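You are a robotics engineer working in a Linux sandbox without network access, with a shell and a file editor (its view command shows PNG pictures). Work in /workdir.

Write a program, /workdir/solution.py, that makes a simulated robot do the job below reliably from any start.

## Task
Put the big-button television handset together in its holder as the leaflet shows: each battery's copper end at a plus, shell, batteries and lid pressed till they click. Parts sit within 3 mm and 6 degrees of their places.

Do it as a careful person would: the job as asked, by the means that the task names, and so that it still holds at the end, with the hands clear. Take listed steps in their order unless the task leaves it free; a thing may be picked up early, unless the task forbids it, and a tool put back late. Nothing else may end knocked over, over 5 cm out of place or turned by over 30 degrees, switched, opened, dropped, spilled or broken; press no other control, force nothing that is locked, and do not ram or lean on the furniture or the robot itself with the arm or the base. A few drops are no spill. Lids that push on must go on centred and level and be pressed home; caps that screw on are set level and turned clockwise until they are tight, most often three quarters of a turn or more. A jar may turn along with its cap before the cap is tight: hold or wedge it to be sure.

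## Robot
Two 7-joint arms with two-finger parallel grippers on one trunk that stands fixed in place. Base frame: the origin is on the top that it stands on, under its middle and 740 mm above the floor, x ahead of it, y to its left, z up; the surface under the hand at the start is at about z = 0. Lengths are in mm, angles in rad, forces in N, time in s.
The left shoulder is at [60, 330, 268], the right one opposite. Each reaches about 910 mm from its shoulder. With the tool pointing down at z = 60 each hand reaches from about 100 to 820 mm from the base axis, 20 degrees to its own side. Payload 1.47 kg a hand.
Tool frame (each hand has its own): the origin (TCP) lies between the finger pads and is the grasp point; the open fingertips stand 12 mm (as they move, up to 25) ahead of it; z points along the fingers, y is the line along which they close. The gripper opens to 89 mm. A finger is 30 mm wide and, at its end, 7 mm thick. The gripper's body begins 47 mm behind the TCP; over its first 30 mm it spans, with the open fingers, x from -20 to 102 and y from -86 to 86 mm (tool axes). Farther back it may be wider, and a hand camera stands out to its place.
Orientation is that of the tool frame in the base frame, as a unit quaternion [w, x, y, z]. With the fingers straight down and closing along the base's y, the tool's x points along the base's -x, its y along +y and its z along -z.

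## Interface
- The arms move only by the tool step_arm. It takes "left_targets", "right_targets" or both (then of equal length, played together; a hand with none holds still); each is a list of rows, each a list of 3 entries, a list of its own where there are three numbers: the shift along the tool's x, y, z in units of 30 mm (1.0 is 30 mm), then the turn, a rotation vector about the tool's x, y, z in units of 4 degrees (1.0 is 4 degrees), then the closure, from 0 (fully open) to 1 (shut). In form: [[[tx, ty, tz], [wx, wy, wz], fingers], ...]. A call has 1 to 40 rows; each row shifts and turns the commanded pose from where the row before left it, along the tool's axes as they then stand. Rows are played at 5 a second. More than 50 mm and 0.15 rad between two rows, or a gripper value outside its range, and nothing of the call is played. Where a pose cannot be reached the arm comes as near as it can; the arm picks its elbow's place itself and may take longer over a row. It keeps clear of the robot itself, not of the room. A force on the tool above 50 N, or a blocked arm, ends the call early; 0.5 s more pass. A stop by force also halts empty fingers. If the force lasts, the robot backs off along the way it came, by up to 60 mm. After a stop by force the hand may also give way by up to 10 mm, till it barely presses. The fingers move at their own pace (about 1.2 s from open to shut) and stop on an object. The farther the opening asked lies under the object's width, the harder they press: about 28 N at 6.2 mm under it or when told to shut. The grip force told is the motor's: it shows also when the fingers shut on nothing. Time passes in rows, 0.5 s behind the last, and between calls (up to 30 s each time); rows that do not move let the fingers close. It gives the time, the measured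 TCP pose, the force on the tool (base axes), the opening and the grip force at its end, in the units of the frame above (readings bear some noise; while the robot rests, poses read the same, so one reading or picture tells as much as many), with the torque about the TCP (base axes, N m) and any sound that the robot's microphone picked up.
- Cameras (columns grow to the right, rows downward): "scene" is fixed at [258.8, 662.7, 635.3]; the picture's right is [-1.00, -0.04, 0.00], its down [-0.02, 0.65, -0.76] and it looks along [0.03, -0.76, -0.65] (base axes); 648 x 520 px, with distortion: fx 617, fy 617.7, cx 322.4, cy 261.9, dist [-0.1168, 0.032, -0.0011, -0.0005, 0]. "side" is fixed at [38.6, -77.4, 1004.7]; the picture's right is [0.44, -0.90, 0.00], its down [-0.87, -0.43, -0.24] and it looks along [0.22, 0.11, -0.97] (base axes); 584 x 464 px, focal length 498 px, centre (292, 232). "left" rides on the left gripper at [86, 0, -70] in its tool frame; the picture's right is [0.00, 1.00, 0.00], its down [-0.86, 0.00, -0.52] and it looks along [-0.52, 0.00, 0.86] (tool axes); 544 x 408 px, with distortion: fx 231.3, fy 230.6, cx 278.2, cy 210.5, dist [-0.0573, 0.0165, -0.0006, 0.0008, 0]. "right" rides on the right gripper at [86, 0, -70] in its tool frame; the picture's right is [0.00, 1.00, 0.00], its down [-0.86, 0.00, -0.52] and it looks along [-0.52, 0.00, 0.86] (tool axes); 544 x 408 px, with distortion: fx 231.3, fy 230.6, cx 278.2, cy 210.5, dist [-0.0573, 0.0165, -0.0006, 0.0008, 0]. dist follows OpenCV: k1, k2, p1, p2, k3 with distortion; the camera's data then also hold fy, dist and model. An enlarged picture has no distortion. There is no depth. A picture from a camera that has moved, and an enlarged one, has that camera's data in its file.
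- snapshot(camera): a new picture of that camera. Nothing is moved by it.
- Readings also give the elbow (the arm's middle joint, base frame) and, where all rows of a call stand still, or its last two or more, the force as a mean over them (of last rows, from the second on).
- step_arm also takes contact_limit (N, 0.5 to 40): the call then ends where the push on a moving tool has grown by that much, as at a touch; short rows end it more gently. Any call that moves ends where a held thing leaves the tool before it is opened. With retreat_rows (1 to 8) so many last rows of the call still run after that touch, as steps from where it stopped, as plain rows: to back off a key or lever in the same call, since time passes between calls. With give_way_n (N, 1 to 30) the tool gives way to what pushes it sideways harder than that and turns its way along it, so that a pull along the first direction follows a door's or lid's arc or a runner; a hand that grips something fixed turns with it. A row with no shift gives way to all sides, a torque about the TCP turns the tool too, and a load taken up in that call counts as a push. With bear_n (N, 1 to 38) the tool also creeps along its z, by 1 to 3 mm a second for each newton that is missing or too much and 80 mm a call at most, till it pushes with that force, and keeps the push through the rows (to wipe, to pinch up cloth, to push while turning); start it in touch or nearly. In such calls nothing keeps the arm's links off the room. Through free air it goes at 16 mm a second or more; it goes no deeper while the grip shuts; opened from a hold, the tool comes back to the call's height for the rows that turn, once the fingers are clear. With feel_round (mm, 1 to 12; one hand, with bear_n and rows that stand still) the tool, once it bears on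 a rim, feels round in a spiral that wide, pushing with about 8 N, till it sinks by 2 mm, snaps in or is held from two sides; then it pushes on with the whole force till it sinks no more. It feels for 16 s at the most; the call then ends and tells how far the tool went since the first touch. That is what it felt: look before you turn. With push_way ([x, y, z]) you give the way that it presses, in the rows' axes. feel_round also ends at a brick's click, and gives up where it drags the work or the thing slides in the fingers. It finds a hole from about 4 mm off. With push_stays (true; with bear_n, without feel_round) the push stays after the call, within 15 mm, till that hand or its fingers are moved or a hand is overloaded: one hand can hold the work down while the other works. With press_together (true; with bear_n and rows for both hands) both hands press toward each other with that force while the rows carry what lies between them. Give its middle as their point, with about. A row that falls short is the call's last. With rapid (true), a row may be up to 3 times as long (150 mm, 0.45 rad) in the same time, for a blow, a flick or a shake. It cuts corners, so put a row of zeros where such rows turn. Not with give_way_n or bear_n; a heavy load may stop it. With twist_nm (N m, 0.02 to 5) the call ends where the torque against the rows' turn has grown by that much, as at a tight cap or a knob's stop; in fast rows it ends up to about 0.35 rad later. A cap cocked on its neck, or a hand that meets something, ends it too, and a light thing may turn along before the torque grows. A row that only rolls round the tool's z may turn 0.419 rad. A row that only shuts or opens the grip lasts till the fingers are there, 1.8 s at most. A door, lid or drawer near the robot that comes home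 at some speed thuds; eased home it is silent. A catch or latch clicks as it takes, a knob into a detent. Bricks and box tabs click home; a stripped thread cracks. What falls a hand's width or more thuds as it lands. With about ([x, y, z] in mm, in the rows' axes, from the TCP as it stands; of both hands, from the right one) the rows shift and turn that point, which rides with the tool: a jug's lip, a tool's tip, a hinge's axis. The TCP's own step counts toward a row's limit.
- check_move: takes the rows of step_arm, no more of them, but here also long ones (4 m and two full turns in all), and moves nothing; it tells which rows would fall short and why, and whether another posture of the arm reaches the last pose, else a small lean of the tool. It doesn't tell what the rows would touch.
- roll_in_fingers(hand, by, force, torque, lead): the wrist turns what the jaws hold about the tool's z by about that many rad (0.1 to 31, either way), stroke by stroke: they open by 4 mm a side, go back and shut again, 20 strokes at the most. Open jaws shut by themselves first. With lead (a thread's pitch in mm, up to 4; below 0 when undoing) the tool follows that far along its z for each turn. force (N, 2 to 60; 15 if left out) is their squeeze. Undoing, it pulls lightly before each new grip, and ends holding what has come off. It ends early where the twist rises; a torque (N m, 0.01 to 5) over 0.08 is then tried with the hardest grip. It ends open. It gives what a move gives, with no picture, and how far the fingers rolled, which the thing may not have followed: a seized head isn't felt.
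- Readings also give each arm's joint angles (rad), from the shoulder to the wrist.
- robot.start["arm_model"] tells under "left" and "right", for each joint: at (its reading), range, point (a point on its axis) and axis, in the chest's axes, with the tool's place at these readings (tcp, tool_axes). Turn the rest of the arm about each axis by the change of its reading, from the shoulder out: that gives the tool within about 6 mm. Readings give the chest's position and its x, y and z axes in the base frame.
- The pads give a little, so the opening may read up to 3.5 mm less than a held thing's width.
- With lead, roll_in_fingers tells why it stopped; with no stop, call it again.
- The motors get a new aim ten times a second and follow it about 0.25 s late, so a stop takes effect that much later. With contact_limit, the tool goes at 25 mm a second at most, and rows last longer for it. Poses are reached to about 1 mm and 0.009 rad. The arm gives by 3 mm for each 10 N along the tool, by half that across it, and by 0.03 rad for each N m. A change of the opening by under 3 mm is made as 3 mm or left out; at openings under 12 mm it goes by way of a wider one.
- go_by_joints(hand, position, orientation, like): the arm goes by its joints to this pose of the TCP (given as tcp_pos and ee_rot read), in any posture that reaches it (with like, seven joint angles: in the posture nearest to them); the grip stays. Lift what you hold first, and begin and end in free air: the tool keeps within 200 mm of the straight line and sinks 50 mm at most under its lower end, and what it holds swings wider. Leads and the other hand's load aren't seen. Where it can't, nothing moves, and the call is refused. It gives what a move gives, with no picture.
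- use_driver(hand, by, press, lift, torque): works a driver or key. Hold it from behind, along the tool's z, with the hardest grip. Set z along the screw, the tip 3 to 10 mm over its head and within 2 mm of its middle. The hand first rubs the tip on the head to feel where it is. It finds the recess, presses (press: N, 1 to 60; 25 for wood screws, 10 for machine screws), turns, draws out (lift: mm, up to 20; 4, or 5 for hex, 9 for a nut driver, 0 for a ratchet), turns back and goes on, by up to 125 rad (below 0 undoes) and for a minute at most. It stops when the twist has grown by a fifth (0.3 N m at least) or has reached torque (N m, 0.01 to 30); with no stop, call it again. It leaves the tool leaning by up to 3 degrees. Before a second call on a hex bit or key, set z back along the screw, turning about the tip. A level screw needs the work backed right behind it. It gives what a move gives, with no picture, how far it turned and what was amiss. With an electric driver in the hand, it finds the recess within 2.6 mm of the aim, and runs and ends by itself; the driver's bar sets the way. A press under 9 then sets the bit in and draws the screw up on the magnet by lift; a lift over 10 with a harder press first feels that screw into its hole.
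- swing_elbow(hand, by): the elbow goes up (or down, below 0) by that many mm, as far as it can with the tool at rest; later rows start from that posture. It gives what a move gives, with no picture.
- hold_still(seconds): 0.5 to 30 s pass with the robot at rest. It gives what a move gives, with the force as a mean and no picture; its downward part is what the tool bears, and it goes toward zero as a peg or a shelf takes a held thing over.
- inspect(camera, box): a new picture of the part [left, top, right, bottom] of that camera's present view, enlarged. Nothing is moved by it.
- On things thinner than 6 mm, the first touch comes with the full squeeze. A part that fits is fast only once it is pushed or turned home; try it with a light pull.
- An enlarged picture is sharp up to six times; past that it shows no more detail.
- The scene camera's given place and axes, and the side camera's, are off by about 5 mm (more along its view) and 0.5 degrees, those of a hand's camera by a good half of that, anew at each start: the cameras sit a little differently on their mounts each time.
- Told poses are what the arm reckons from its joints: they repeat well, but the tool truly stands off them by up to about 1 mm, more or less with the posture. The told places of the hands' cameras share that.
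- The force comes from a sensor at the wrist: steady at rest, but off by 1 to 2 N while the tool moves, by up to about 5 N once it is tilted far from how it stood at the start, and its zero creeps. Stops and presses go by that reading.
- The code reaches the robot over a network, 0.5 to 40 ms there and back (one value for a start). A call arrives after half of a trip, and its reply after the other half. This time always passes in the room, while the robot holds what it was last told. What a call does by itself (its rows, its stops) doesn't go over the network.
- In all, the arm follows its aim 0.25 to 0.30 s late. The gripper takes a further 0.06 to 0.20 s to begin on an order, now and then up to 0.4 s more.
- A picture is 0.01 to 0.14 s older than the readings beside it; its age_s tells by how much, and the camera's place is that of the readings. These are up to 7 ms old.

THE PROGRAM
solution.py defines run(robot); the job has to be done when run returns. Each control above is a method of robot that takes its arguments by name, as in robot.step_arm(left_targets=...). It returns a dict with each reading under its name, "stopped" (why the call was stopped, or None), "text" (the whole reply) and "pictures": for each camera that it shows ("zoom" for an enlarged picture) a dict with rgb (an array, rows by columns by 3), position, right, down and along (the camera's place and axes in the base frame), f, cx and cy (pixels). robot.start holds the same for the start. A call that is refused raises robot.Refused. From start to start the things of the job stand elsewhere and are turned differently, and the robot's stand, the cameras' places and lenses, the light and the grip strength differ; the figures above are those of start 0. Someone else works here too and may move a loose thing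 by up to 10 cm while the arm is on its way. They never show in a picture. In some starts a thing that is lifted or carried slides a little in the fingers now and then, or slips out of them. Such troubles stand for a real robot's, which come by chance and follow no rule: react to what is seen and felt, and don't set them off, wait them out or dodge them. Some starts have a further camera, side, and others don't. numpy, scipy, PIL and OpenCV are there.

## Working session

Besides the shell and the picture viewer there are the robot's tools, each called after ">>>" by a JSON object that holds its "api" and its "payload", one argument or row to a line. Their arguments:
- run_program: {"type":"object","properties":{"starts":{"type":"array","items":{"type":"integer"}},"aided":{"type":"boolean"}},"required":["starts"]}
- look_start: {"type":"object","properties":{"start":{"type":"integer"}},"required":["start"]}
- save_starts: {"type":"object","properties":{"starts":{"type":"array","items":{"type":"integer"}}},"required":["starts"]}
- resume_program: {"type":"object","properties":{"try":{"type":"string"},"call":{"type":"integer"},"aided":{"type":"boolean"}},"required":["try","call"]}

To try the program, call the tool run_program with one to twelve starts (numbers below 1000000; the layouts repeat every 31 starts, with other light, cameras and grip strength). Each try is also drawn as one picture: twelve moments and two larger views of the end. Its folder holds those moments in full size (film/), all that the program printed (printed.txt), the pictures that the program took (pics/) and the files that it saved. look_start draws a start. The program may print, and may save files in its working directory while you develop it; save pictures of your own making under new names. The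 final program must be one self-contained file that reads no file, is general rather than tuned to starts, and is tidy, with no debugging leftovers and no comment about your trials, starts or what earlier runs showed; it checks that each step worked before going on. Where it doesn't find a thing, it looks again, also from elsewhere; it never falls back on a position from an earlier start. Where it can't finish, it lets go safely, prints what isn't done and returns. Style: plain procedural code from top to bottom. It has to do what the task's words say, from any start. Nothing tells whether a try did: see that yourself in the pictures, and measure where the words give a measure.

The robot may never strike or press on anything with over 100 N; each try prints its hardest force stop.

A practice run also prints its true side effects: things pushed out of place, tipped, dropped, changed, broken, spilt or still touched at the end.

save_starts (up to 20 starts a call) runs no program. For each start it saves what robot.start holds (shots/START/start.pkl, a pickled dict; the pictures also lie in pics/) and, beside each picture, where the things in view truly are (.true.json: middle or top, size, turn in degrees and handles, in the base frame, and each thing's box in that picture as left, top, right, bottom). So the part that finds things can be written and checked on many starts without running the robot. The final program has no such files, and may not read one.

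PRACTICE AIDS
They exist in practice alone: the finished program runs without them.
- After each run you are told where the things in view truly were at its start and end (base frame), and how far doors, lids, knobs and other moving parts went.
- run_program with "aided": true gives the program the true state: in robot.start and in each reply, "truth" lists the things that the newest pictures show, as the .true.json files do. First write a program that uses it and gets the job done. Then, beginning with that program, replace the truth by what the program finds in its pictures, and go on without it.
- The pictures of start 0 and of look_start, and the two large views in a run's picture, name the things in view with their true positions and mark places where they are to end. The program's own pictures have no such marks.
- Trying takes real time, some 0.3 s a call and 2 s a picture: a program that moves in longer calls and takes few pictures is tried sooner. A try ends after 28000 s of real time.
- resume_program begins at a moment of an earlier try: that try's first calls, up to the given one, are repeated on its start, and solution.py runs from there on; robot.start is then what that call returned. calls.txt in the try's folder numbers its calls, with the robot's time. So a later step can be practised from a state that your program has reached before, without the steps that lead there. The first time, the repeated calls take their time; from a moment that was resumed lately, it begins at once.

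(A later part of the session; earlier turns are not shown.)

```bash
cd /workdir && cat src/bb_models.py src/c_camera.py src/d_fit.py
```

```text
# ---------------------------------------------------------------- what the things look like
# A model is a list of convex prisms. A prism's tint is the change of colour on crossing its edge inwards.

DARK, LIGHT = (-0.58, -0.58, -0.58), (0.58, 0.58, 0.58)
WOOD, GREY, TEAL, GREEN = (1, 0, -1), (-1, 0, 1), (-1, 0.6, 0.4), (-1, 1, 0)


def prism(corners, top, height=0.0, tint=(0, 0, 0), axes=np.eye(4)):
    return SimpleNamespace(corners=np.array(corners, float), top=top, bottom=top - height, tint=tint, axes=axes)


def oblong(length, width, x=0.0, y=0.0, radius=0.0):
    corners = []
    for quarter, (i, j) in enumerate([(1, 1), (-1, 1), (-1, -1), (1, -1)]):
        for angle in np.pi / 2 * (quarter + np.linspace(0, 1, 6 if radius else 1)):
            corners.append((x + i * (length / 2 - radius) + radius * np.cos(angle),
                            y + j * (width / 2 - radius) + radius * np.sin(angle)))
    return corners


def disc(diameter, x=0.0, y=0.0):
    return [(x + diameter / 2 * np.cos(a), y + diameter / 2 * np.sin(a)) for a in np.arange(28) * np.pi / 14]


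def button(cap, flange, stem):
    return [prism(cap, 6, 4.9), prism(flange, 7.25, 1.25), prism(stem, 15.05, 7.8), prism(disc(5.35), 15.5, tint=DARK)]


SQUARE = button(oblong(12, 12), oblong(16, 16), oblong(8, 8))
ROCKER = button(oblong(26, 11), oblong(30, 15), oblong(14, 8))
ROUND = button(disc(14), disc(18), oblong(8, 8))
BIG = button(disc(24), disc(28), oblong(12, 12))
BOARD = [prism(oblong(184, 48), 1.6, tint=GREEN), prism(oblong(20, 16, -2), 10.6, 9),
         prism(disc(5, 86, -13), 1.6), prism(disc(5, -86), 1.6),
         *[prism(disc(3.3, 75.4, 5.9 * k), 1.6, tint=LIGHT) for k in range(-3, 4)]]
BACK = [prism(oblong(196, 56, radius=7), 20, 20), prism(oblong(50, 30, 40), 20, tint=LIGHT),
        prism(oblong(47, 39, -49.5), 20)]
BATTERY = [prism(disc(10.1), 11.5, 33.2, TEAL, pose(pitch=90)), prism(disc(10.1), 21.7, 10.2, WOOD, pose(pitch=90))]
LID = [prism(oblong(54.7, 44.7), 3, 2.6)]
HOLES = [prism(outline, 16.7, tint=WOOD) for outline in (
    disc(15, 73, 11), oblong(27, 12, 40, 12.5), oblong(27, 12, 40, -12.5), disc(25, 2),
    *[oblong(13, 13, x, y) for x in (-58, -30) for y in (-12.5, 12.5)])]
RIM = [prism(oblong(190, 3, 0, y), 23, 6) for y in (-26.5, 26.5)] + [
    prism(oblong(3, 50, x), 23, 6) for x in (-96.5, 96.5)]
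POSTS = [prism(disc(size, x, y), top, height) for x, y in ((86, -13), (-86, 0))
         for size, top, height in ((8, 27, 10), (4, 32, 5))]
PEGS = [prism(oblong(5, 4, x, y), 0, 5) for x in (-13, 13) for y in (-8, 8)]
MAST = [prism(disc(92), 50, 50), prism(oblong(190, 56, -22), 200, 150)]
BENCH = [prism(oblong(3000, 3000), 0, 50), prism(oblong(222, 82), 17, 17),
         *[prism(oblong(222, 16, 0, y), 23, 6) for y in (-33, 33)],
         *[prism(oblong(16, 82, x), 23, 6) for x in (-103, 103)]]


def thing(name, model, colour, patch, seat=(0, 0, 0), **more):
    """A part of the handset.

    colour, patch: the hue and saturation (None is grey) and the size that it shows from above
    base, seat: the part that it goes into, and where
    button: whether it is one of the buttons, which may tumble and are too small to hide their base
    foot, rest: its height on the bare table, and where it is laid out
    handle, tips, shallow: where along it and how high on it the fingertips go, and how much higher they may stay
    widths, play: what the fingers close on, by the hand's turn against it, and how much wider they come down
    faces, tipping: which ways round the hand may stand, and how far it tips the part as it sets it down
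    entry, release: how far above its seat it begins to go in, and is let go
    leeway: how much higher than that it may be let go
    press: the height of its top, if it has to be pressed till it clicks
    spots: where to look at it closely
    place, held: its frame on the bench and in the hand, while these are known
    trail: the frames near which it may have fallen, and may lie anyhow
    way, failed, barred: the way of taking it that is planned, those that did not work and those out of reach"""
    plain = dict(base=None, button=False, symmetry=360, foot=0.0, rest=0.0, handle=0, shallow=2.2, play=14,
                 faces=(0, 180), tipping=0, entry=6, release=-0.5, leeway=3, press=None, spots=[(0, 0)], place=None,
                 held=None, trail=[], way=None, failed=[], barred=[], seated=False)
    return SimpleNamespace(name=name, model=model, colour=colour, patch=np.array(patch), seat=pose(seat),
                           **{**plain, **more})


def handset_parts(shell):
    """The parts in the leaflet's order."""
    key = dict(base=shell, button=True, tips=9.5, shallow=3.3, release=3.2, leeway=1.5)
    stem = dict(key, symmetry=90, widths={0: 8, 90: 8})
    rocker = dict(key, symmetry=180, widths={0: 8, 90: 14})
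    back = thing("back shell", BACK, None, (196, 56), (0, 0, 23), base=shell, widths={0: 56}, tips=7, entry=13,
                 press=20, spots=[(-55, 0), (50, 0)])
    cell = dict(base=back, foot=5.25, rest=5.25, widths={0: 10.5, 90: 44}, play=7, tips=-3, shallow=1.6, entry=11,
                release=9.5, leeway=1.5, press=5.25)
    return [
        thing("round button", ROUND, (1, 0.7), (18, 18), (73, 11, 11), **stem),
        thing("first rocker", ROCKER, None, (30, 15), (40, 12.5, 11), **rocker),
        thing("second rocker", ROCKER, None, (30, 15), (40, -12.5, 11), **rocker),
        thing("big button", BIG, (265, 0.55), (28, 28), (2, 0, 11), **dict(stem, widths={0: 12, 90: 12})),
        thing("orange button", SQUARE, (23, 0.83), (16, 16), (-30, 12.5, 11), **stem),
        thing("green button", SQUARE, (127, 0.45), (16, 16), (-30, -12.5, 11), **stem),
        thing("yellow button", SQUARE, (47, 0.88), (16, 16), (-58, 12.5, 11), **stem),
        thing("blue button", SQUARE, (222, 0.65), (16, 16), (-58, -12.5, 11), **stem),
        thing("circuit board", BOARD, (140, 0.42), (184, 48), (0, 0, 27), base=shell, rest=12, handle=-2,
              widths={0: 16, 90: 20}, tips=3.2, spots=[(-60, 0), (60, 0)]),
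        back,
        thing("first battery", BATTERY, (178, 0.42), (33, 10), (-49.5, -7.2, 14.25), **cell),
        thing("second battery", BATTERY, (178, 0.42), (33, 10), (-49.5, 7.2, 14.25), **cell),
        thing("battery lid", LID, None, (55, 45), (-49.5, 0, 20), base=back, symmetry=180, foot=3.7, rest=17.8,
              widths={0: 45, 90: 55}, tips=-1, shallow=1.6, release=0, leeway=2.6, press=3.4)]

# ---------------------------------------------------------------- pictures

def camera_pose(picture):
    axes = np.c_[picture["right"], picture["down"], picture["along"]]
    return twist(picture["position"], Rotation.from_matrix(axes).as_rotvec())


def tip_length(opening):
    """How far the fingertips stand ahead of the TCP."""
    return np.interp(opening, (27, 45, 62, 89), (25.3, 23.4, 20.6, 12.2))


def in_front(camera):
    """The fingers that stand in a hand camera's view, as a list of model and frame."""
    if camera not in SIDE:
        return []
    tip, gap = tip_length(job.now[camera + "_opening"]), job.now[camera + "_opening"] + 3
    fingers = [prism(oblong(33, thickness, 0, side * (gap + thickness) / 2), tip - back, 40)
               for side in (-1, 1) for thickness, back in ((7, -0.5), (13, 7), (40, 35))]
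    return [(fingers + [prism(oblong(70, 170), -40, 60)], tool(camera))]


def prepared(picture, camera):
    """A picture with its camera's pose and lens, corrected by the calibration."""
    mount, lens = job.mount.get(camera, (np.eye(4), 1.0))
    smooth = cv2.GaussianBlur(picture["rgb"].astype(np.float32), (0, 0), 1.0)
    return SimpleNamespace(
        rgb=picture["rgb"], smooth=smooth, grain=1.5 + 1.5 * np.median(norm(smooth[2:] - smooth[:-2], axis=2)),
        camera=camera, pose=camera_pose(picture) @ mount, dist=picture.get("dist"), in_front=in_front(camera),
        focal=lens * np.array([picture["f"], picture.get("fy", picture["f"])]),
        centre=np.array([picture["cx"], picture["cy"]]))


def project(picture, points):
    local = apply(inv(picture.pose), points)
    depth = np.maximum(local[..., 2], 1e-3)
    x, y = np.clip(local[..., 0] / depth, -2, 2), np.clip(local[..., 1] / depth, -2, 2)
    if picture.dist is not None:
        k1, k2, p1, p2, k3 = picture.dist
        r2 = x * x + y * y
        radial = 1 + r2 * (k1 + r2 * (k2 + r2 * k3))
        x, y = (x * radial + 2 * p1 * x * y + p2 * (r2 + 2 * x * x),
                y * radial + 2 * p2 * x * y + p1 * (r2 + 2 * y * y))
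    return np.stack([x, y], -1) * picture.focal + picture.centre


def snapshot(camera):
    return prepared(job.robot.snapshot(camera=camera)["pictures"][camera], camera)


def hand_view(hand):
    """Where a hand's camera looks now, without a new picture."""
    view = copy(job.first_views[hand])
    view.pose = tool(hand) @ job.first_views[hand].on_tool @ job.mount[hand][0]
    return view


def enlarge(view, point, span):
    """An enlarged picture, about span mm wide, of what the view shows round the point."""
    size = np.array(view.rgb.shape[1::-1])
    width = span * view.focal[0] / apply(inv(view.pose), point)[2]
    half = np.clip(width / size[0], 1 / 6, 0.9) * size / 2
    middle = np.clip(project(view, point), half, size - half)
    box = np.r_[middle - half, middle + half].round().astype(int).tolist()
    return prepared(job.robot.inspect(camera=view.camera, box=box)["pictures"]["zoom"], view.camera)

# ---------------------------------------------------------------- fitting models to pictures

def hidden(points, eye, model):
    """Which points a prism of the model hides from the eye; all in the model's frame."""
    out = np.zeros(len(points), bool)
    for solid in model:
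        if solid.top > solid.bottom:
            start, end = apply(inv(solid.axes), points), apply(inv(solid.axes), eye)
            sides = np.roll(solid.corners, -1, 0) - solid.corners
            sides = sides[:, ::-1] * (1, -1) / norm(sides, axis=1)[:, None]
            faces = np.vstack([np.c_[sides, np.zeros(len(sides))], (0, 0, 1), (0, 0, -1)])
            limits = np.r_[(sides * solid.corners).sum(1), solid.top, -solid.bottom] - 0.15
            slope = (end - start) @ faces.T + 1e-9
            crossing = (limits - start @ faces.T) / slope
            out |= np.where(slope < 0, crossing, 0).max(1) < np.where(slope > 0, crossing, 1).min(1)
    return out


def prism_edges(solid, eye):
    """Rows of point, outward normal across the line of sight and tint along the edges of a prism."""
    eye = apply(inv(solid.axes), eye)
    low, high = [np.c_[solid.corners, np.full(len(solid.corners), z)] for z in (solid.bottom, solid.top)]
    starts, ends = high, np.roll(high, -1, 0)
    if solid.top > solid.bottom:
        facing = np.cross(ends - high, eye - high)[:, 2] < 0
        upright = (facing != np.roll(facing, 1)) | (len(high) == 4)
        starts, ends = np.vstack([starts, low, low[upright]]), np.vstack([ends, np.roll(low, -1, 0), high[upright]])
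    lengths = norm(ends - starts, axis=1)
    counts = np.ceil(np.minimum(lengths / 1.4, 2.2 * np.sqrt(lengths))).astype(int)
    parts = np.concatenate([(np.arange(count) + 1) / (count + 1) for count in counts])
    along = np.repeat(ends - starts, counts, 0)
    points = np.repeat(starts, counts, 0) + parts[:, None] * along
    normals = np.cross(points - eye, along)
    outward = np.where((normals * (points - (low + high).mean(0) / 2)).sum(1) < 0, -1, 1)
    normals *= (outward / norm(normals, axis=1))[:, None]
    return np.c_[apply(solid.axes, points), normals @ solid.axes[:3, :3].T, np.tile(solid.tint, (len(points), 1))]


def visible_edges(picture, model, frame):
    eye = apply(inv(frame), picture.pose[:3, 3])
    edges = np.vstack([prism_edges(solid, eye) for solid in model])
    pixels = project(picture, apply(frame, edges[:, :3]))
    edges = edges[((pixels > 5) & (pixels < np.array(picture.rgb.shape[1::-1]) - 6)).all(1)]
    for other, place in [(model, frame), *picture.in_front]:
        points = apply(inv(place) @ frame, edges[:, :3])
        edges = edges[~hidden(points, apply(inv(place), picture.pose[:3, 3]), other)]
    return edges[:, :3], edges[:, 3:6], edges[:, 6:]


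def sample(image, pixels):
    flat = pixels.reshape(len(pixels), -1, 2).astype(np.float32)
    return cv2.remap(image, flat, None, cv2.INTER_LINEAR, borderMode=cv2.BORDER_REPLICATE).reshape(
        *pixels.shape[:-1], 3)


def contrast(change, tints):
    """The strength of edges from the change of colour across them (edge, trial, colour)."""
    tinted = np.maximum((change * tints[:, None]).sum(2), 0)
    return np.where(tints.any(1)[:, None], tinted, norm(change, axis=2))


def pixel_size(picture, frame):
    return norm(frame[:3, 3] - picture.pose[:3, 3]) / picture.focal[0]


def search(picture, model, frames, span):
    """Of the frames, each shifted level by up to span mm, the one whose edges show best; gives it and its score."""
    ticks = np.linspace(-span, span, 17)
    shifts = np.stack(np.meshgrid(ticks, ticks, [0]), -1).reshape(-1, 3)
    blur = max(span / 14 / pixel_size(picture, frames[0]), 1)
    image = cv2.GaussianBlur(picture.rgb.astype(np.float32), (0, 0), blur)
    best, most = frames[0], 0
    for frame in frames:
        points, normals, tints = visible_edges(picture, model, frame)
        if len(points) > 10:
            some = slice(None, None, len(points) // 150 + 1)
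            points, normals = apply(frame, points[some]), normals[some] @ frame[:3, :3].T
            across = project(picture, points + 0.1 * normals) - project(picture, points)
            across *= (blur / norm(across, axis=1))[:, None]
            pixels = project(picture, points[:, None] + shifts)
            change = sample(image, pixels - across[:, None]) - sample(image, pixels + across[:, None])
            strength = contrast(change, tints[some])
            scores = (strength / (strength + 10)).sum(0) / max(len(points), 70)
            if scores.max() > most:
                best, most = pose(shifts[scores.argmax()]) @ frame, scores.max()
    return best, most


def edge_offsets(picture, model, frame, reach):
    """For each edge point: how a twist of the frame moves it, and how far off the picture shows it (or nan)."""
    points, normals, tints = visible_edges(picture, model, frame)
    if len(points) == 0:
        return np.zeros((0, 7))
    pixels = project(picture, apply(frame, points))
    across = (project(picture, apply(frame, points + 0.01 * normals)) - pixels) * 100
    scale = norm(across, axis=1)
    across /= scale[:, None]
    count = int(np.clip(reach * np.median(scale), 3, 50))
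    ticks = np.arange(-count - 1, count + 2)
    strips = (pixels[:, None, None] + ticks[:, None, None] * across[:, None, None]
              + np.arange(-2, 3)[:, None] * (across[:, ::-1] * (1, -1))[:, None, None])
    colours = sample(picture.smooth, strips).mean(2)
    strength = contrast(colours[:, :-2] - colours[:, 2:], tints)
    peaks = (strength[:, 1:-1] >= np.maximum(strength[:, :-2], strength[:, 2:])) & (strength[:, 1:-1] > picture.grain)
    index = (peaks * np.sqrt(strength[:, 1:-1]) * np.exp(-(ticks[2:-2] / count) ** 2)).argmax(1)
    before, peak, after = [strength[np.arange(len(points)), index + k] for k in range(3)]
    offsets = ticks[index + 2] + (after - before) / np.maximum(2 * (2 * peak - before - after), 1e-6)
    return np.c_[normals, np.cross(points, normals), np.where(peaks.any(1), offsets / scale, np.nan)]


def fit(pictures, model, frame, freedom, reach=1.5):
    """Moves the frame till the model's edges lie on those in the pictures; gives it and the share that do.

    freedom is how far it may be off along (mm) and about (degrees) its own axes."""
    stiffness = (np.array(freedom) * np.repeat([1, np.pi / 180], 3)) ** -2.0
    close = max(0.25, 1.2 * max(pixel_size(picture, frame) for picture in pictures))
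    moved = np.zeros(6)
    for within in np.geomspace(max(reach, 2 * close), 2 * close, 6):
        edges = np.vstack([edge_offsets(picture, model, frame, within) for picture in pictures])
        seen = edges[~np.isnan(edges[:, 6])]
        if len(seen) < 20:
            return frame, 0.0
        levers, offsets, step = seen[:, :6], seen[:, 6], np.zeros(6)
        for spread in within * np.array([0.7, 0.5, 0.35, 0.35]):
            weights = (1 + ((offsets - levers @ step) / spread) ** 2) ** -2 / spread ** 2 / 4
            step = np.linalg.solve(levers.T * weights @ levers + np.diag(stiffness),
                                   levers.T * weights @ offsets - stiffness * moved)
        frame, moved = frame @ twist(step[:3], step[3:]), moved + step
    return frame, (abs(offsets - levers @ step) < close).sum() / max(len(edges), 70)
```

```bash
cd /workdir && cat src/e_find.py src/f_look.py
```

```text
# ---------------------------------------------------------------- finding things

def height_of(part):
    """The height in its own frame at which a part shows its colour."""
    return 0.0 if part.model is BATTERY else min(part.model[0].top + 2, 20)


def on_level(view, pixels, z):
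    """The points at height z that the view shows at these pixels."""
    matrix = np.vstack([np.c_[np.diag(view.focal), view.centre], (0, 0, 1)])
    lens = np.zeros(5) if view.dist is None else np.array(view.dist, float)
    rays = cv2.undistortPoints(np.array(pixels, float).reshape(-1, 1, 2), matrix, lens)[:, 0]
    rays = np.c_[rays, np.ones(len(rays))] @ view.pose[:3, :3].T
    return view.pose[:3, 3] + rays * ((z - view.pose[2, 3]) / np.minimum(rays[:, 2:], -0.05))


def in_work_area(view, point):
    """Whether a point lies on the table before the leaflet and is not behind the fingers."""
    for model, frame in view.in_front:
        if hidden(apply(inv(frame), [point]), apply(inv(frame), view.pose[:3, 3]), model)[0]:
            return False
    if job.bench is None:
        return norm(point) < 1000
    if min(norm(point[:2] - column) for column in SHOULDER.values()) < 75:
        return False
    x, y, _ = apply(inv(job.bench), point)
    return -460 < x < 400 and -380 < y < (330 if x < -200 else 175 if x < 245 else 135)


def colour_masks(view, part):
    """Where the view has about the part's colour, at several thresholds."""
    white = np.median(view.smooth[:250].reshape(-1, 3), 0).astype(np.float32)
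    hue, saturation, value = cv2.split(cv2.cvtColor(view.rgb / white, cv2.COLOR_RGB2HSV))
    if part.colour is not None:
        return [(abs(wrap(hue - part.colour[0])) < 13) & (saturation > share * part.colour[1])
                for share in (0.5, 0.75, 0.9)]
    bands = [(0, high) for high in (0.45, 0.55, 0.65, 0.75)]
    if part.trail:
        bands += [(low, low + 0.33) for low in (0.3, 0.37, 0.44, 0.52, 0.6)]
    return [(saturation < 0.28) & (low < value) & (value < high) for low, high in bands]


def has_colour(view, part, frame):
    """Whether the view shows a small part's colour where that part would be."""
    inside = (visible_edges(view, part.model, frame)[0] + (0, 0, height_of(part))) / 2
    columns, rows = project(view, apply(frame, inside)).astype(int).T
    return len(inside) > 30 and np.any(colour_masks(view, part), 0)[rows, columns].mean() > 0.5


def patches(view, part):
    """Frames of the patches in the view that have about the part's colour and size, the likeliest first."""
    found = []
    for mask in colour_masks(view, part):
        for contour in cv2.findContours(mask.astype(np.uint8), cv2.RETR_LIST, cv2.CHAIN_APPROX_SIMPLE)[0]:
            if cv2.contourArea(contour, True) < -6:
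                outline = on_level(view, contour, part.rest + height_of(part))[:, :2].astype(np.float32)
                centre, size, angle = cv2.minAreaRect(outline)
                misfit = abs((np.sort(size)[::-1] - part.patch) / (9 + 0.14 * part.patch)).max()
                filled = cv2.contourArea(outline) / (size[0] * size[1] + 1)
                if misfit < 1 and filled > 0.55 and in_work_area(view, np.array([*centre, part.rest])):
                    found.append((misfit - filled, pose((*centre, part.rest), angle + 90 * (size[0] < size[1]))))
    frames = []
    for misfit, frame in sorted(found, key=lambda entry: entry[0]):
        if all(norm(frame[:3, 3] - other[:3, 3]) > 9 for other in frames):
            frames.append(frame)
    return frames


def along_sight(picture, point, z):
    """The point at height z that the picture shows in the same spot as the given one."""
    eye = picture.pose[:3, 3]
    return eye + (point - eye) * (z - eye[2]) / (point[2] - eye[2])


def lying(picture, part, frame, z, roll=0.0, pitch=0.0):
    """The frame of a part that shows where the given one does, but lies at that height and tilt."""
    middle = (0, 0, height_of(part))
    tilted = pose(along_sight(picture, apply(frame, middle), z + middle[2]), yaw_of(frame), pitch)
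    return tilted @ twist(turn=(np.radians(roll), 0, 0)) @ inv(pose(middle))


def plain_lies(picture, part, frame):
    """The ways in which a part that is laid out or set down may lie, each with its freedom."""
    ways = [(z, 0) for z in {part.rest, part.foot}]
    if part.model is BATTERY:
        ways += [(13.25, 0), (9.9, 12.7), (9.9, -12.7)]
    depth = 5 if part is job.shell else 0.15
    return [(lying(picture, part, frame, z, 0, slope), (5, 5, depth + bool(slope), 0.01, 0.1 + bool(slope), 10))
            for z, slope in ways]


def stray_lies(picture, part, frame):
    """The ways in which a part that has fallen may lie, each with its freedom."""
    roll, pitch = np.minimum(900 / part.patch[::-1], 25) * (part.model is not BATTERY, 1)
    tilts = set(product((0, roll, -roll), (0, pitch, -pitch)))
    levels = (0, 12, 24, 42) if job.back.seated else (0, 12, 24)
    if part.button:
        tilts |= {(180, 0), *[tilt for angle in (68, -68, 120, -120) for tilt in ((angle, 0), (0, angle))]}
        levels = (0, 19)
    frames = [frame] + [lying(picture, part, frame, part.foot + z, *tilt) for z, tilt in product(levels, tilts)]
    return [(frame, (6, 6, 10, roll + 0.01, pitch, 15)) for frame in frames]


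def match(pictures, part, frame, turns, span):
    """The best fit of a part that lies within span mm of the frame, turned about so far; gives frame and share."""
    def likeliest(lies):
        found = []
        for lie, freedom in lies(pictures[0], part, frame):
            middle = pose(apply(lie, (0, 0, height_of(part))))
            frames = [middle @ pose(yaw=turn) @ inv(middle) @ lie for turn in turns]
            found.append((*search(pictures[0], part.model, frames, span), freedom))
        return sorted(found, key=lambda entry: -entry[1])[:14]

    fits = [fit(pictures, part.model, found, freedom, 2.2) for found, _, freedom in likeliest(plain_lies)]
    for found, _, freedom in likeliest(stray_lies) if part.trail else []:
        found, _ = fit(pictures, part.model, found, freedom, 2.2 + 0.02 * part.patch[0])
        found, share = fit(pictures, part.model, found, freedom, 2.2)
        fits.append((found, share - 0.05))
    return max(fits, key=lambda entry: entry[1])


def identify(view, part, patch, slack=0):
    """Fits the part to an enlarged picture of a patch, or of what lies near it; gives its frame and share."""
    span = 7 + 0.02 * part.patch[0] + slack
    picture = enlarge(view, apply(patch, (0, 0, height_of(part))), 1.2 * part.patch[0] + 26 + 2 * span)
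    turns = range(0, part.symmetry, 10)
    if part.model is BATTERY and not slack:
        return max((match([picture], part, patch @ pose(yaw=turn) @ pose((5, 0, 0)), range(-12, 13, 4), span)
                    for turn in (0, 180)), key=lambda entry: entry[1])
    if not (part.button or part.model is BATTERY):
        skews = range(-15, 16, 3) if slack else range(-6, 7, 2)
        turns = [turn + skew for turn in range(0, part.symmetry, 180) for skew in skews]
    return match([picture], part, patch, turns, span)


def level(frame):
    return pose((*frame[:2, 3], 0), yaw_of(frame))


def search_views():
    """Views in which to look for the holder: those of the start, then new ones from high up."""
    yield from [job.first_views[name] for name in ("scene", "right", "left", "side") if name in job.first_views]
    for way in (-45, 0, 45):
        for hand in SIDE:
            yaw = way * SIDE[hand]
            go(hand, hand_pose((*(SHOULDER[hand] + 380 * pose(yaw=yaw)[:2, 0]), 330), yaw), 330)
            yield snapshot(hand)
            yield snapshot("scene")


def shell_in(view):
    """The front shell's frame as the view shows it, or None."""
    for patch in patches(view, job.shell)[:3]:
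        frame, share = identify(view, job.shell, patch)
        if share > 0.5:
            return frame
    return None


def find_holder():
    for view in search_views():
        frame = shell_in(view)
        if frame is not None:
            job.bench = level(frame)
            return
    raise Unfinished("the front shell was not found")


def close_ups(part, frame, span=0):
    """Enlarged pictures of a part that is taken to be at that frame."""
    span = max(span, min(part.patch[0] + 40, 110))
    return [enlarge(hand_view(job.hand), apply(frame, (*spot, height_of(part))), span) for spot in part.spots]


def shell_model():
    """What there is to see of the front shell."""
    return [hole for hole, part in zip(HOLES, job.parts) if not part.seated] + RIM + POSTS


def calibrate(hand):
    """Finds how the hand's camera really sits, and the shell's true place, from views of the shell."""
    job.mount[hand] = (np.eye(4), 1.0)
    model, middle = shell_model(), pose((0, 0, 17))
    out = job.bench[:2, 3] - SHOULDER[hand]
    shots = []
    for wound, distance, sight in ((40, 260, (-0.3, 0, 1)), (100, 170, (-0.6, 0.35, 1)), (200, 170, (-0.5, -0.3, 1)),
                                   (150, 220, (-0.2, 0.3, 1))):
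        yaw = np.degrees(np.arctan2(out[1], out[0])) + SIDE[hand] * wound
        views = [viewpoint(apply(job.bench, (0, 0, 17)), distance, yaw + turn, 0, sight)
                 for turn in (0, 15, -15, 30, -30, 45, -45)]
        go(hand, min(views, key=lambda frame: max(strain(hand, frame), 10)), 100)
        if not shots and len(job.mount) == 1:
            seen = shell_in(snapshot(hand))
            job.bench = job.bench if seen is None else level(seen)
        pictures = close_ups(job.shell, job.bench)
        frame, _ = search(pictures[0], model, [lying(pictures[0], job.shell, job.bench, z) for z in (-7, 0, 7)], 8)
        for _ in range(2):
            frame, share = fit(pictures, model, frame, (5, 5, 5, 1, 1, 2), 2.5)
        if share > 0.55:
            shots.append((pictures, frame))
    if len(shots) < 2:
        del job.mount[hand]
        return

    def misfit(x):
        errors = [x / (3, 3, 4, 0.4, 0.4, 0.4, 0.5, 50, 50, 0.7, 50)]
        for pictures, frame in shots:
            seen = inv(pictures[0].pose) @ frame @ middle
            seen[2, 3] *= 1 + x[6] / 100
            error = inv(job.bench @ pose(x[7:10], x[10]) @ middle) @ pictures[0].pose @ twist(
                x[:3], np.radians(x[3:6])) @ seen
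            errors += [error[:3, 3] / 0.2, np.degrees(turn_of(error)) / (0.2, 0.2, 0.06)]
        return np.concatenate(errors)

    job.bench = level(job.bench)
    x = least_squares(misfit, np.zeros(11)).x
    job.mount[hand] = (twist(x[:3], np.radians(x[3:6])), 1 + x[6] / 100)
    job.shell.place = job.bench = job.bench @ pose(x[7:10], x[10])


def use(hand):
    """Makes this the working hand."""
    if hand != job.hand:
        park(OTHER[hand])
        job.hand = hand


def calibrate_hands():
    """Calibrates the camera of each hand that reaches the holder, the nearer one last."""
    for hand in sorted(SIDE, key=lambda hand: -norm(job.bench[:2, 3] - SHOULDER[hand])):
        if min(strain(hand, job.bench @ hand_pose((0, 0, 100), yaw)) for yaw in range(0, 360, 90)) < 10:
            use(hand)
            calibrate(hand)
    if not job.mount:
        raise Unfinished("no hand's camera shows the front shell")
    if job.hand not in job.mount:
        use(*job.mount)


def off_holder(frame):
    return (abs(apply(inv(job.bench), frame[:3, 3])[:2]) > (111, 41)).any()


def pick_out(view, part, guesses):
    """The frame at which the view shows a missing part, at a patch or near one of the guesses, or None."""
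    def is_new(frame):
        return all(norm(frame[:3, 3] - other.place[:3, 3]) > 7 for other in job.parts
                   if other.place is not None and (other.model is part.model or not other.seated))

    spots = [patch for patch in patches(view, part) if is_new(patch) and (part.trail or off_holder(patch))]
    best, most = None, 0.58
    for spot, slack in [*product(spots[:4], [0]), *product(guesses, [6])]:
        frame, share = identify(view, part, spot, slack)
        if share > most and is_new(frame) and (part.patch[0] > 100 or has_colour(view, part, frame)):
            best, most = frame, share
        if most > 0.72:
            break
    return best


def blind(frame, point):
    """Whether the robot's mast hides the point from the camera of a hand at that pose."""
    return hidden(np.array([point]), apply(frame, CAMERA), MAST)[0]


def look_down(point, distance, heading):
    """Has the working hand look down on the point, along the heading if that is easy; tells whether it can."""
    def cost(frame):
        return effort(job.hand, frame) + 10 * abs(np.sin(np.radians(yaw_of(frame) - heading)))

    job.closure[job.hand] = 0.0
    views = [viewpoint(point, distance, heading + turn, lean) for turn in range(0, 360, 30) for lean in (15, 0, -15)]
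    for view in sorted(views, key=cost):
        if strain(job.hand, view) < 100 and not blind(view, point) and in_reach(job.hand, view, 100):
            return go(job.hand, view, 100)
    return False


def survey(part):
    """Makes sure, from close by, of a part that has been found astray; forgets its trail if it lies as if set down."""
    frame, part.place = part.place, None
    if look_down(apply(frame, (0, 0, height_of(part))), 140 + 0.45 * part.patch[0], yaw_of(frame) + 90):
        frame, share = identify(hand_view(job.hand), part, frame)
        if share > (0.55 if part.button else 0.7):
            part.place = frame
            if frame[2, 2] > 0.9999 and min(abs(frame[2, 3] - z) for z in (part.rest, part.foot)) < 0.5:
                part.trail = []


def look_for(part):
    """Looks where a part may have fallen, then over the table from one place after another, till it shows."""
    across = yaw_of(job.bench) + 90
    looks = [(apply(job.bench, (*spot, 0)), 340, across, []) for spot in (
        (0, -120), (0, 60), (-190, -20), (190, -60), (-170, -170), (60, -220), (-200, 130), (0, 0))]
    if part.trail:
        middle = np.mean([frame[:3, 3] for frame in part.trail], 0)
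        guesses = [] if part.button else part.trail
        looks = [(middle, 220 + 0.4 * part.patch[0], heading, guesses) for heading in (across, across + 90)] + looks
    for point, distance, heading, guesses in looks:
        if not look_down(point, distance, heading):
            continue
        view = snapshot(job.hand)
        for other in job.parts:
            if other.place is None:
                other.place = pick_out(view, other, guesses if other is part else [])
        if part.place is not None and part.trail:
            survey(part)
        if part.place is not None:
            return
    if part.trail:
        raise Unfinished(f"the {part.name} was not found")
    lose(part, [job.bench])
    look_for(part)


def lose(part, frames):
    """Notes that a part may have fallen near those frames."""
    part.place, part.trail = None, []
    for frame in frames:
        spot = raised(level(frame), part.foot + (40 if job.back.seated else 15))
        if all(norm(spot[:3, 3] - other[:3, 3]) > 12 for other in part.trail):
            part.trail.append(spot)
```

```bash
cd /workdir && cat src/g_work.py src/h_main.py
```

```text
# ---------------------------------------------------------------- taking parts

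# A way of taking a part is the hand, its turn against the part and its slant: how far it leans, is set off along the
# fingers' width and is turned off the square. A part that is taken at a slant is set down and taken anew.
SLANTS = sorted((60 * any(slant) + np.dot(np.abs(slant), (1.3, 1, 1)), slant)
                for slant in product((0, 22, -22, 35, -35), (0, 11, -11), (0, 25, -25)))


def grip(part, turn, lean=0, aside=0, skew=0):
    """The hand's pose in the frame of a part that it takes."""
    dip = min(part.patch[turn % 180 // 90] / 2, 15) * np.tan(np.radians(abs(lean)))
    fingertips = hand_pose((part.handle, 0, part.tips + max(dip - 1.9, 0)), turn + skew, lean)
    return fingertips @ pose((aside, 0, -tip_length(part.widths[turn % 180])))


def surroundings(part):
    """The models and frames of the things that stand about a part."""
    things = [(other.model, other.place) for other in job.parts
              if other.name != part.name and other.place is not None]
    if part.model is BATTERY and 12.5 < part.place[2, 3] < 14 and not part.trail:
        things.append((PEGS, part.place))
    return things + [(BENCH + POSTS, job.bench)]


def covered(points, things):
    """The share of the points that lie in or under one of the things."""
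    return np.any([hidden(apply(inv(frame), points), apply(inv(frame), (0, 0, 1e5)), model)
                   for model, frame in things], 0).mean()


def crowding(part, frame, width):
    """How badly other things stand in the way of the fingers that come down on a part from that hand pose."""
    shares = []
    for margin in (0, 4):
        edge = (width + part.play) / 2 + margin
        fingers = [(x, side * y, tip_length(width) - back) for x in np.linspace(-16 - margin, 16 + margin, 9)
                   for side in (-1, 1) for y, back in ((width / 2 + 1, 0), (edge, 0), (edge + 7, 0), (edge + 12, 10))]
        shares.append(covered(apply(frame, fingers), surroundings(part)))
    return 150 * (shares[0] > 0) + 400 * shares[0] + 200 * shares[1]


def best_way(part):
    """The best way of taking a part and, where it fits several ways round, the best seat."""
    seats = [part.seat @ pose(yaw=turn) for turn in range(0, 360, part.symmetry)]
    if part.model is LID:
        seats = [min(seats, key=lambda seat: norm(turn_of(inv(part.base.place @ seat) @ part.place)))]
    best, least = None, np.inf
    for (awkwardness, slant), axis, half in product(SLANTS, part.widths, part.faces):
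        if awkwardness - 40 > least or (slant[2] and not part.button):
            continue
        start = part.place @ grip(part, axis + half, *slant)
        failures = [(20, 60)[way[2] == slant] for way in part.failed if way[1] % 180 == axis]
        hindrance = (awkwardness + crowding(part, start, part.widths[axis]) + 0.6 * part.widths[axis] + sum(failures)
                     + 100 * blind(raised(start, 35), part.place[:3, 3]))
        for hand, seat in product(job.mount, seats):
            way, end = (hand, axis + half, slant), part.base.place @ seat @ grip(part, axis + half)
            cost = (hindrance + effort(hand, start) + strain(hand, end) + 60 * (hand != job.hand)
                    + 0.08 * abs(winding(hand, start) - winding(hand, end))
                    + 80 * part.failed.count(way) + 1000 * (way in part.barred) - 40 * (way == part.way))
            if cost < least:
                best, least = (way, seat), cost
    return best


def plan(part):
    """Settles the way of taking a part. One that lies far back shows that the leaflet ends short of it."""
    x, y, _ = apply(inv(job.bench), part.place[:3, 3])
    if y > 160:
        job.leaflet_end = np.clip(x + 25, job.leaflet_end, -175)
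    for _ in range(40):
        part.way, part.seat = best_way(part)
        hand, part.turn, part.slant = part.way
        part.grip, part.width = grip(part, part.turn, *part.slant), part.widths[part.turn % 180]
        use(hand)
        straighten(hand)
        job.closure[hand] = 1 - (part.width + 20) / 89
        if in_reach(hand, raised(part.place @ part.grip, 35), CROSSING, part.place @ part.grip):
            return
        part.barred.append(part.way)


def hover(frame, opening):
    """Takes the empty hand to where its camera shows what lies under that pose."""
    job.closure[job.hand] = 1 - opening / 89
    return go(job.hand, raised(frame, 35), CROSSING)


def locate(part):
    """Takes a close look at a loose part and tells whether it is still there."""
    frame, share = match(close_ups(part, part.place), part, part.place, (-4, 0, 4), 7)
    if share > 0.45:
        part.place = frame
    else:
        part.failed.append(part.way)
        lose(part, [part.place])
    return part.place is not None


def holding(part):
    """Whether the fingers, told to shut, stand at the part's width."""
    set_opening(job.hand, 0)
    return abs(job.now[job.hand + "_opening"] - part.width) < 3


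def grasp(part):
    """Comes down on a part with open fingers and shuts them; tells whether they hold it."""
    hand, goal = job.hand, part.place @ part.grip
    deeper = 2 if part.trail else 0
    job.closure[hand] = 1 - (part.width + part.play) / 89
    if creep(hand, backed(goal, -deeper), backed(goal, 14)) > part.shallow + 2 * deeper:
        return False
    squared = part.place @ pose(yaw=part.slant[2])
    part.held = inv(goal) @ squared
    part.held[[0, 2], 3] = (inv(tool(hand)) @ squared)[[0, 2], 3]
    job.load = part
    return holding(part)


def let_go(part):
    set_opening(job.hand, max(job.now[job.hand + "_opening"], part.width) + 8)
    part.held = job.load = None
    lift(job.hand, 30)


def pick_up(part):
    """Takes a part that has been found; tells whether that worked."""
    plan(part)
    if not (part.button or part.trail) and hover(part.base.place @ part.seat @ grip(part, part.turn), 60):
        measure_base(part)
    if hover(part.place @ part.grip, part.width + 20):
        if not (part.trail or (locate(part) and best_way(part)[0] == part.way)):
            return False
        if grasp(part):
            return True
        let_go(part)
        lose(part, [part.place])
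    part.failed.append(part.way)
    return False


def room_for(part):
    """Points just above the ground, in a part's frame, that cover it and the room for the fingers round it."""
    return list(product(*[np.linspace(-1, 1, 9) * (size / 2 + 30) for size in part.patch], [1 - part.foot]))


def free_spot(part):
    """A place on the bare table where the part is easy to set down and to take."""
    things, room, options = surroundings(part), room_for(part), []
    for x, y in product(np.arange(-200, 80 - part.patch[0] / 2, 20), range(-190, 31, 20)):
        spot = pose(apply(job.bench, (x, y, part.foot)), yaw_of(part.place))
        cost = 2000 * covered(apply(spot, room), things) + 0.05 * norm((spot - part.place)[:2, 3])
        for turn in range(0, 360, 45 if part.tipping else 360):
            frame, again = spot @ pose(yaw=turn, pitch=part.tipping), spot @ pose(yaw=turn) @ grip(part, part.turn)
            options.append((cost + effort(job.hand, frame @ part.grip) + strain(job.hand, again), frame))
    return min(options, key=lambda option: option[0])[1]


def set_down(part):
    """Sets the held part down on the bare table; if it has been lost, notes where."""
    hand, place = job.hand, free_spot(part)
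    goal = place @ inv(part.held)
    if holding(part):
        go(hand, raised(goal, 15), CROSSING)
    if holding(part):
        creep(hand, raised(goal, -5))
        part.place, part.trail = pose((*(tool(hand) - goal)[:2, 3], 0)) @ place, []
    else:
        lose(part, [frame @ part.held for frame in (*job.way, tool(hand)) if norm((frame - tool(hand))[:3, 3]) < 75])
    part.way = None
    part.failed.clear()
    part.barred.clear()
    let_go(part)


def turn_over(part):
    """Takes a tumbled button by the sides of its flange and sets it down a good way nearer to upright."""
    stem, side = part.place[:3, 2], int(abs(part.place[2, 1]) < abs(part.place[2, 0]))
    across = np.cross(stem, (0, 0, 1))
    if len(part.model[0].corners) == 4:
        across = np.copysign(1, across @ part.place[:3, side]) * part.place[:3, side]
    flange = pose(apply(part.place, (0, 0, 6.6)), np.degrees(np.arctan2(-across[0], across[1])))
    stand_in = copy(part)
    vars(stand_in).update(place=flange, widths={0: part.patch[side]}, handle=-4, tips=-4, foot=10, shallow=0, play=10,
                          faces=(0,), tipping=50)
    if pick_up(stand_in):
        set_down(stand_in)
    lose(part, stand_in.trail or [stand_in.place])


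# ---------------------------------------------------------------- putting parts in

def sits_well(part):
    """Looks at the held part and tells whether it still sits in the fingers as it was taken."""
    frame = tool(job.hand) @ part.held
    along, across = np.roll((2, 0.4), part.turn % 180 // 90)
    seen, share = fit(close_ups(part, frame), part.model, frame, (along, across, 0.1, 0.2, 0.2, 0.2), 2)
    return share > 0.2 and norm(seen[:3, 3] - frame[:3, 3]) < 1.8


def measure_base(part):
    """Brings the place of what the part goes into up to date, if the camera shows enough of it."""
    base = part.base
    pictures = close_ups(part, base.place @ part.seat, 120)
    for picture in pictures:
        picture.in_front += [(other.model, other.place) for other in job.parts if other.seated and other.base is base]
        if part.held is not None:
            picture.in_front.append((part.model, tool(job.hand) @ part.held))
    model = shell_model() if base is job.shell else base.model
    frame, share = fit(pictures, model, base.place, (1.5, 1.5, 0.03, 0.02, 0.02, 0.4), 2)
    if share > 0.4:
        base.place = frame


def lower_in(part):
    """Lowers the held part into its seat, feeling for it if need be; tells whether it got there."""
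    if part.button:
        measure_base(part)
    hand, goal = job.hand, part.base.place @ part.seat @ inv(part.held)
    if creep(hand, raised(goal, part.release), raised(goal, part.entry + 2)) > part.leeway:
        bear(hand, 6, 5, feel_round=3)
    return tool(hand)[2, 3] - goal[2, 3] - part.release < part.leeway + 0.4


def in_seat(part):
    """Whether a part lies in its seat, or near enough to it to be pressed home."""
    error, slack = inv(part.base.place @ part.seat) @ part.place, 1.8 if part.press else 1
    return norm(error[:3, 3]) < 2.8 * slack and abs(wrap(yaw_of(error), part.symmetry)) < 4.5 and error[2, 2] > 0.985


def shows_seated(part):
    """Whether the camera, from where it is, shows a part in its seat."""
    seat = part.base.place @ part.seat
    part.place, share = fit(close_ups(part, seat), part.model, seat, (2, 2, 0.3, 0.3, 0.3, 3), 2.5)
    if share < (0.4 if part.press else 0.6) or not in_seat(part):
        lose(part, [*part.trail, seat])
    return part.place is not None


def put_in(part):
    """Carries the held part to its seat, lets go of it there and looks at it; if it won't go in, sets it down."""
    clicks = job.clicks
    above = raised(part.base.place @ part.seat, part.entry + 5) @ inv(part.held)
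    if go(job.hand, above, CROSSING) and sits_well(part) and (lower_in(part) or job.clicks > clicks):
        let_go(part)
    else:
        set_down(part)
        if part.place is not None:
            return
    hover(part.base.place @ part.seat @ part.grip, part.width + 24)
    shows_seated(part)


def touch(part, x, z):
    """Sets shut fingertips down on a part, x along it and z up it at the deepest; tells whether the hand got there."""
    hand = job.hand
    goal = min((hand_pose(apply(part.place, (x, 0, z)) + (0, 0, 24.3), yaw_of(part.place) + turn)
                for turn in (0, 180)), key=lambda frame: effort(hand, frame))
    set_opening(hand, 0)
    if not go(hand, raised(goal, 16), CROSSING):
        return False
    creep(hand, goal)
    return True


def press_home(part, clicks):
    """Presses on a part with shut fingers; tells whether more than so many clicks have been heard by then."""
    if touch(part, 0, part.press - 2):
        for force in (12, 22, 30, 38):
            bear(job.hand, force, 8)
            if job.clicks > clicks:
                break
        lift(job.hand, 30)
    return job.clicks > clicks


def drag(part):
    """Draws a part that is hemmed in a little way into the clear; the back shell is drawn by its battery bay."""
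    things, room = surroundings(part), apply(part.place, room_for(part))
    shift = min((pose(35 * pose(yaw=way)[:3, 0]) for way in range(0, 360, 30)),
                key=lambda shift: covered(apply(shift, room), things))
    if touch(part, *((-49.5, 10) if part is job.back else (0, 0))):
        start = raised(job.aim[job.hand], -1)
        play(job.hand, line(start, shift @ start, 3), contact_limit=12)
        lift(job.hand, 30)
    part.failed.append(part.failed[-1])
    lose(part, [part.place, shift @ part.place])



# ---------------------------------------------------------------- the job

def begin(robot):
    job.robot, job.now = robot, dict(robot.start)
    job.mount, job.closure, job.bench, job.hand, job.clicks = {}, {"left": 0.0, "right": 0.0}, None, None, 0
    job.leaflet_end, job.load = -300, None
    job.aim = {hand: tool(hand) for hand in SIDE}
    job.shell = thing("front shell", HOLES, None, (196, 56), spots=[(-45, 0), (45, 0)])
    job.parts = handset_parts(job.shell)
    job.back = job.parts[9]
    job.first_views = {name: prepared(picture, name) for name, picture in robot.start["pictures"].items()}
    for hand in SIDE:
        job.first_views[hand].on_tool = inv(tool(hand)) @ job.first_views[hand].pose


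def assemble(part):
    """Takes a part and puts it in; one that lies askew or is hard to get at is first set down in the clear."""
    clicks, presses = job.clicks, 0
    for _ in range(16):
        if part.place is None:
            look_for(part)
        if in_seat(part) and presses < 2:
            if part.press is None or press_home(part, clicks):
                part.place = part.base.place @ part.seat if part.press else part.place
                part.trail, part.seated = [], True
                return
            presses += 1
            lose(part, [part.place])
        elif len(part.failed) % 4 == 3 and off_holder(part.place):
            drag(part)
        elif part.button and part.place[2, 2] < 0.6:
            turn_over(part)
        elif pick_up(part):
            presses = 0
            if part.trail or any(part.slant):
                set_down(part)
            else:
                put_in(part)
    raise Unfinished(f"the {part.name} would not go in")


def check_buttons(buttons):
    """Looks the buttons over, since putting in one may have nudged another, and sees to any that is out of place."""
    for heading in (90, 0, 45):
        if buttons and look_down(apply(job.bench, (0, 0, 25)), 190, yaw_of(job.bench) + heading):
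            buttons = [part for part in buttons if not shows_seated(part)]
    for part in buttons:
        part.seated = False
        assemble(part)


def plus_ahead(picture, seat):
    """How much brighter the cross stroke of a plus shows at a battery seat's +x end than at the other, -1 to 1."""
    strokes = [[(end * x, y, -5.25) for y in (-3, -2, 2, 3)] for end in (1, -1) for x in np.linspace(13.5, 16.5, 9)]
    ahead, behind = sample(picture.smooth, project(picture, apply(seat, strokes))).mean((1, 2)).reshape(2, -1).max(1)
    return (ahead - behind) / (ahead + behind)


def read_marks(batteries):
    """Turns each battery's seat so that the copper end comes to lie at the plus that is printed in the bay."""
    bay = apply(job.back.place, (-49.5, 0, 9))
    for heading in (90, 0, 45):
        if look_down(bay, 150, yaw_of(job.bench) + heading):
            picture = enlarge(hand_view(job.hand), bay, 80)
            readings = [plus_ahead(picture, job.back.place @ part.seat) for part in batteries]
            if min(np.abs(readings)) > 0.1:
                for part, reading in zip(batteries, readings):
                    part.seat = part.seat @ pose(yaw=180 * (reading < 0))
                return
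    raise Unfinished("the plus marks could not be read")


def withdraw():
    """Sets down what is held and takes the hand clear."""
    if job.load:
        set_down(job.load)
    if job.hand:
        park(job.hand)


def run(robot):
    begin(robot)
    *buttons, board, back, first_battery, second_battery, lid = job.parts
    try:
        find_holder()
        calibrate_hands()
        for part in buttons:
            assemble(part)
        check_buttons(buttons)
        assemble(board)
        assemble(back)
        read_marks([first_battery, second_battery])
        assemble(first_battery)
        assemble(second_battery)
        assemble(lid)
        print("The handset is put together.")
    except (Unfinished, robot.Refused) as trouble:
        print(f"Stopped: {trouble}. Not fitted:", ", ".join(part.name for part in job.parts if not part.seated))
    withdraw()
```

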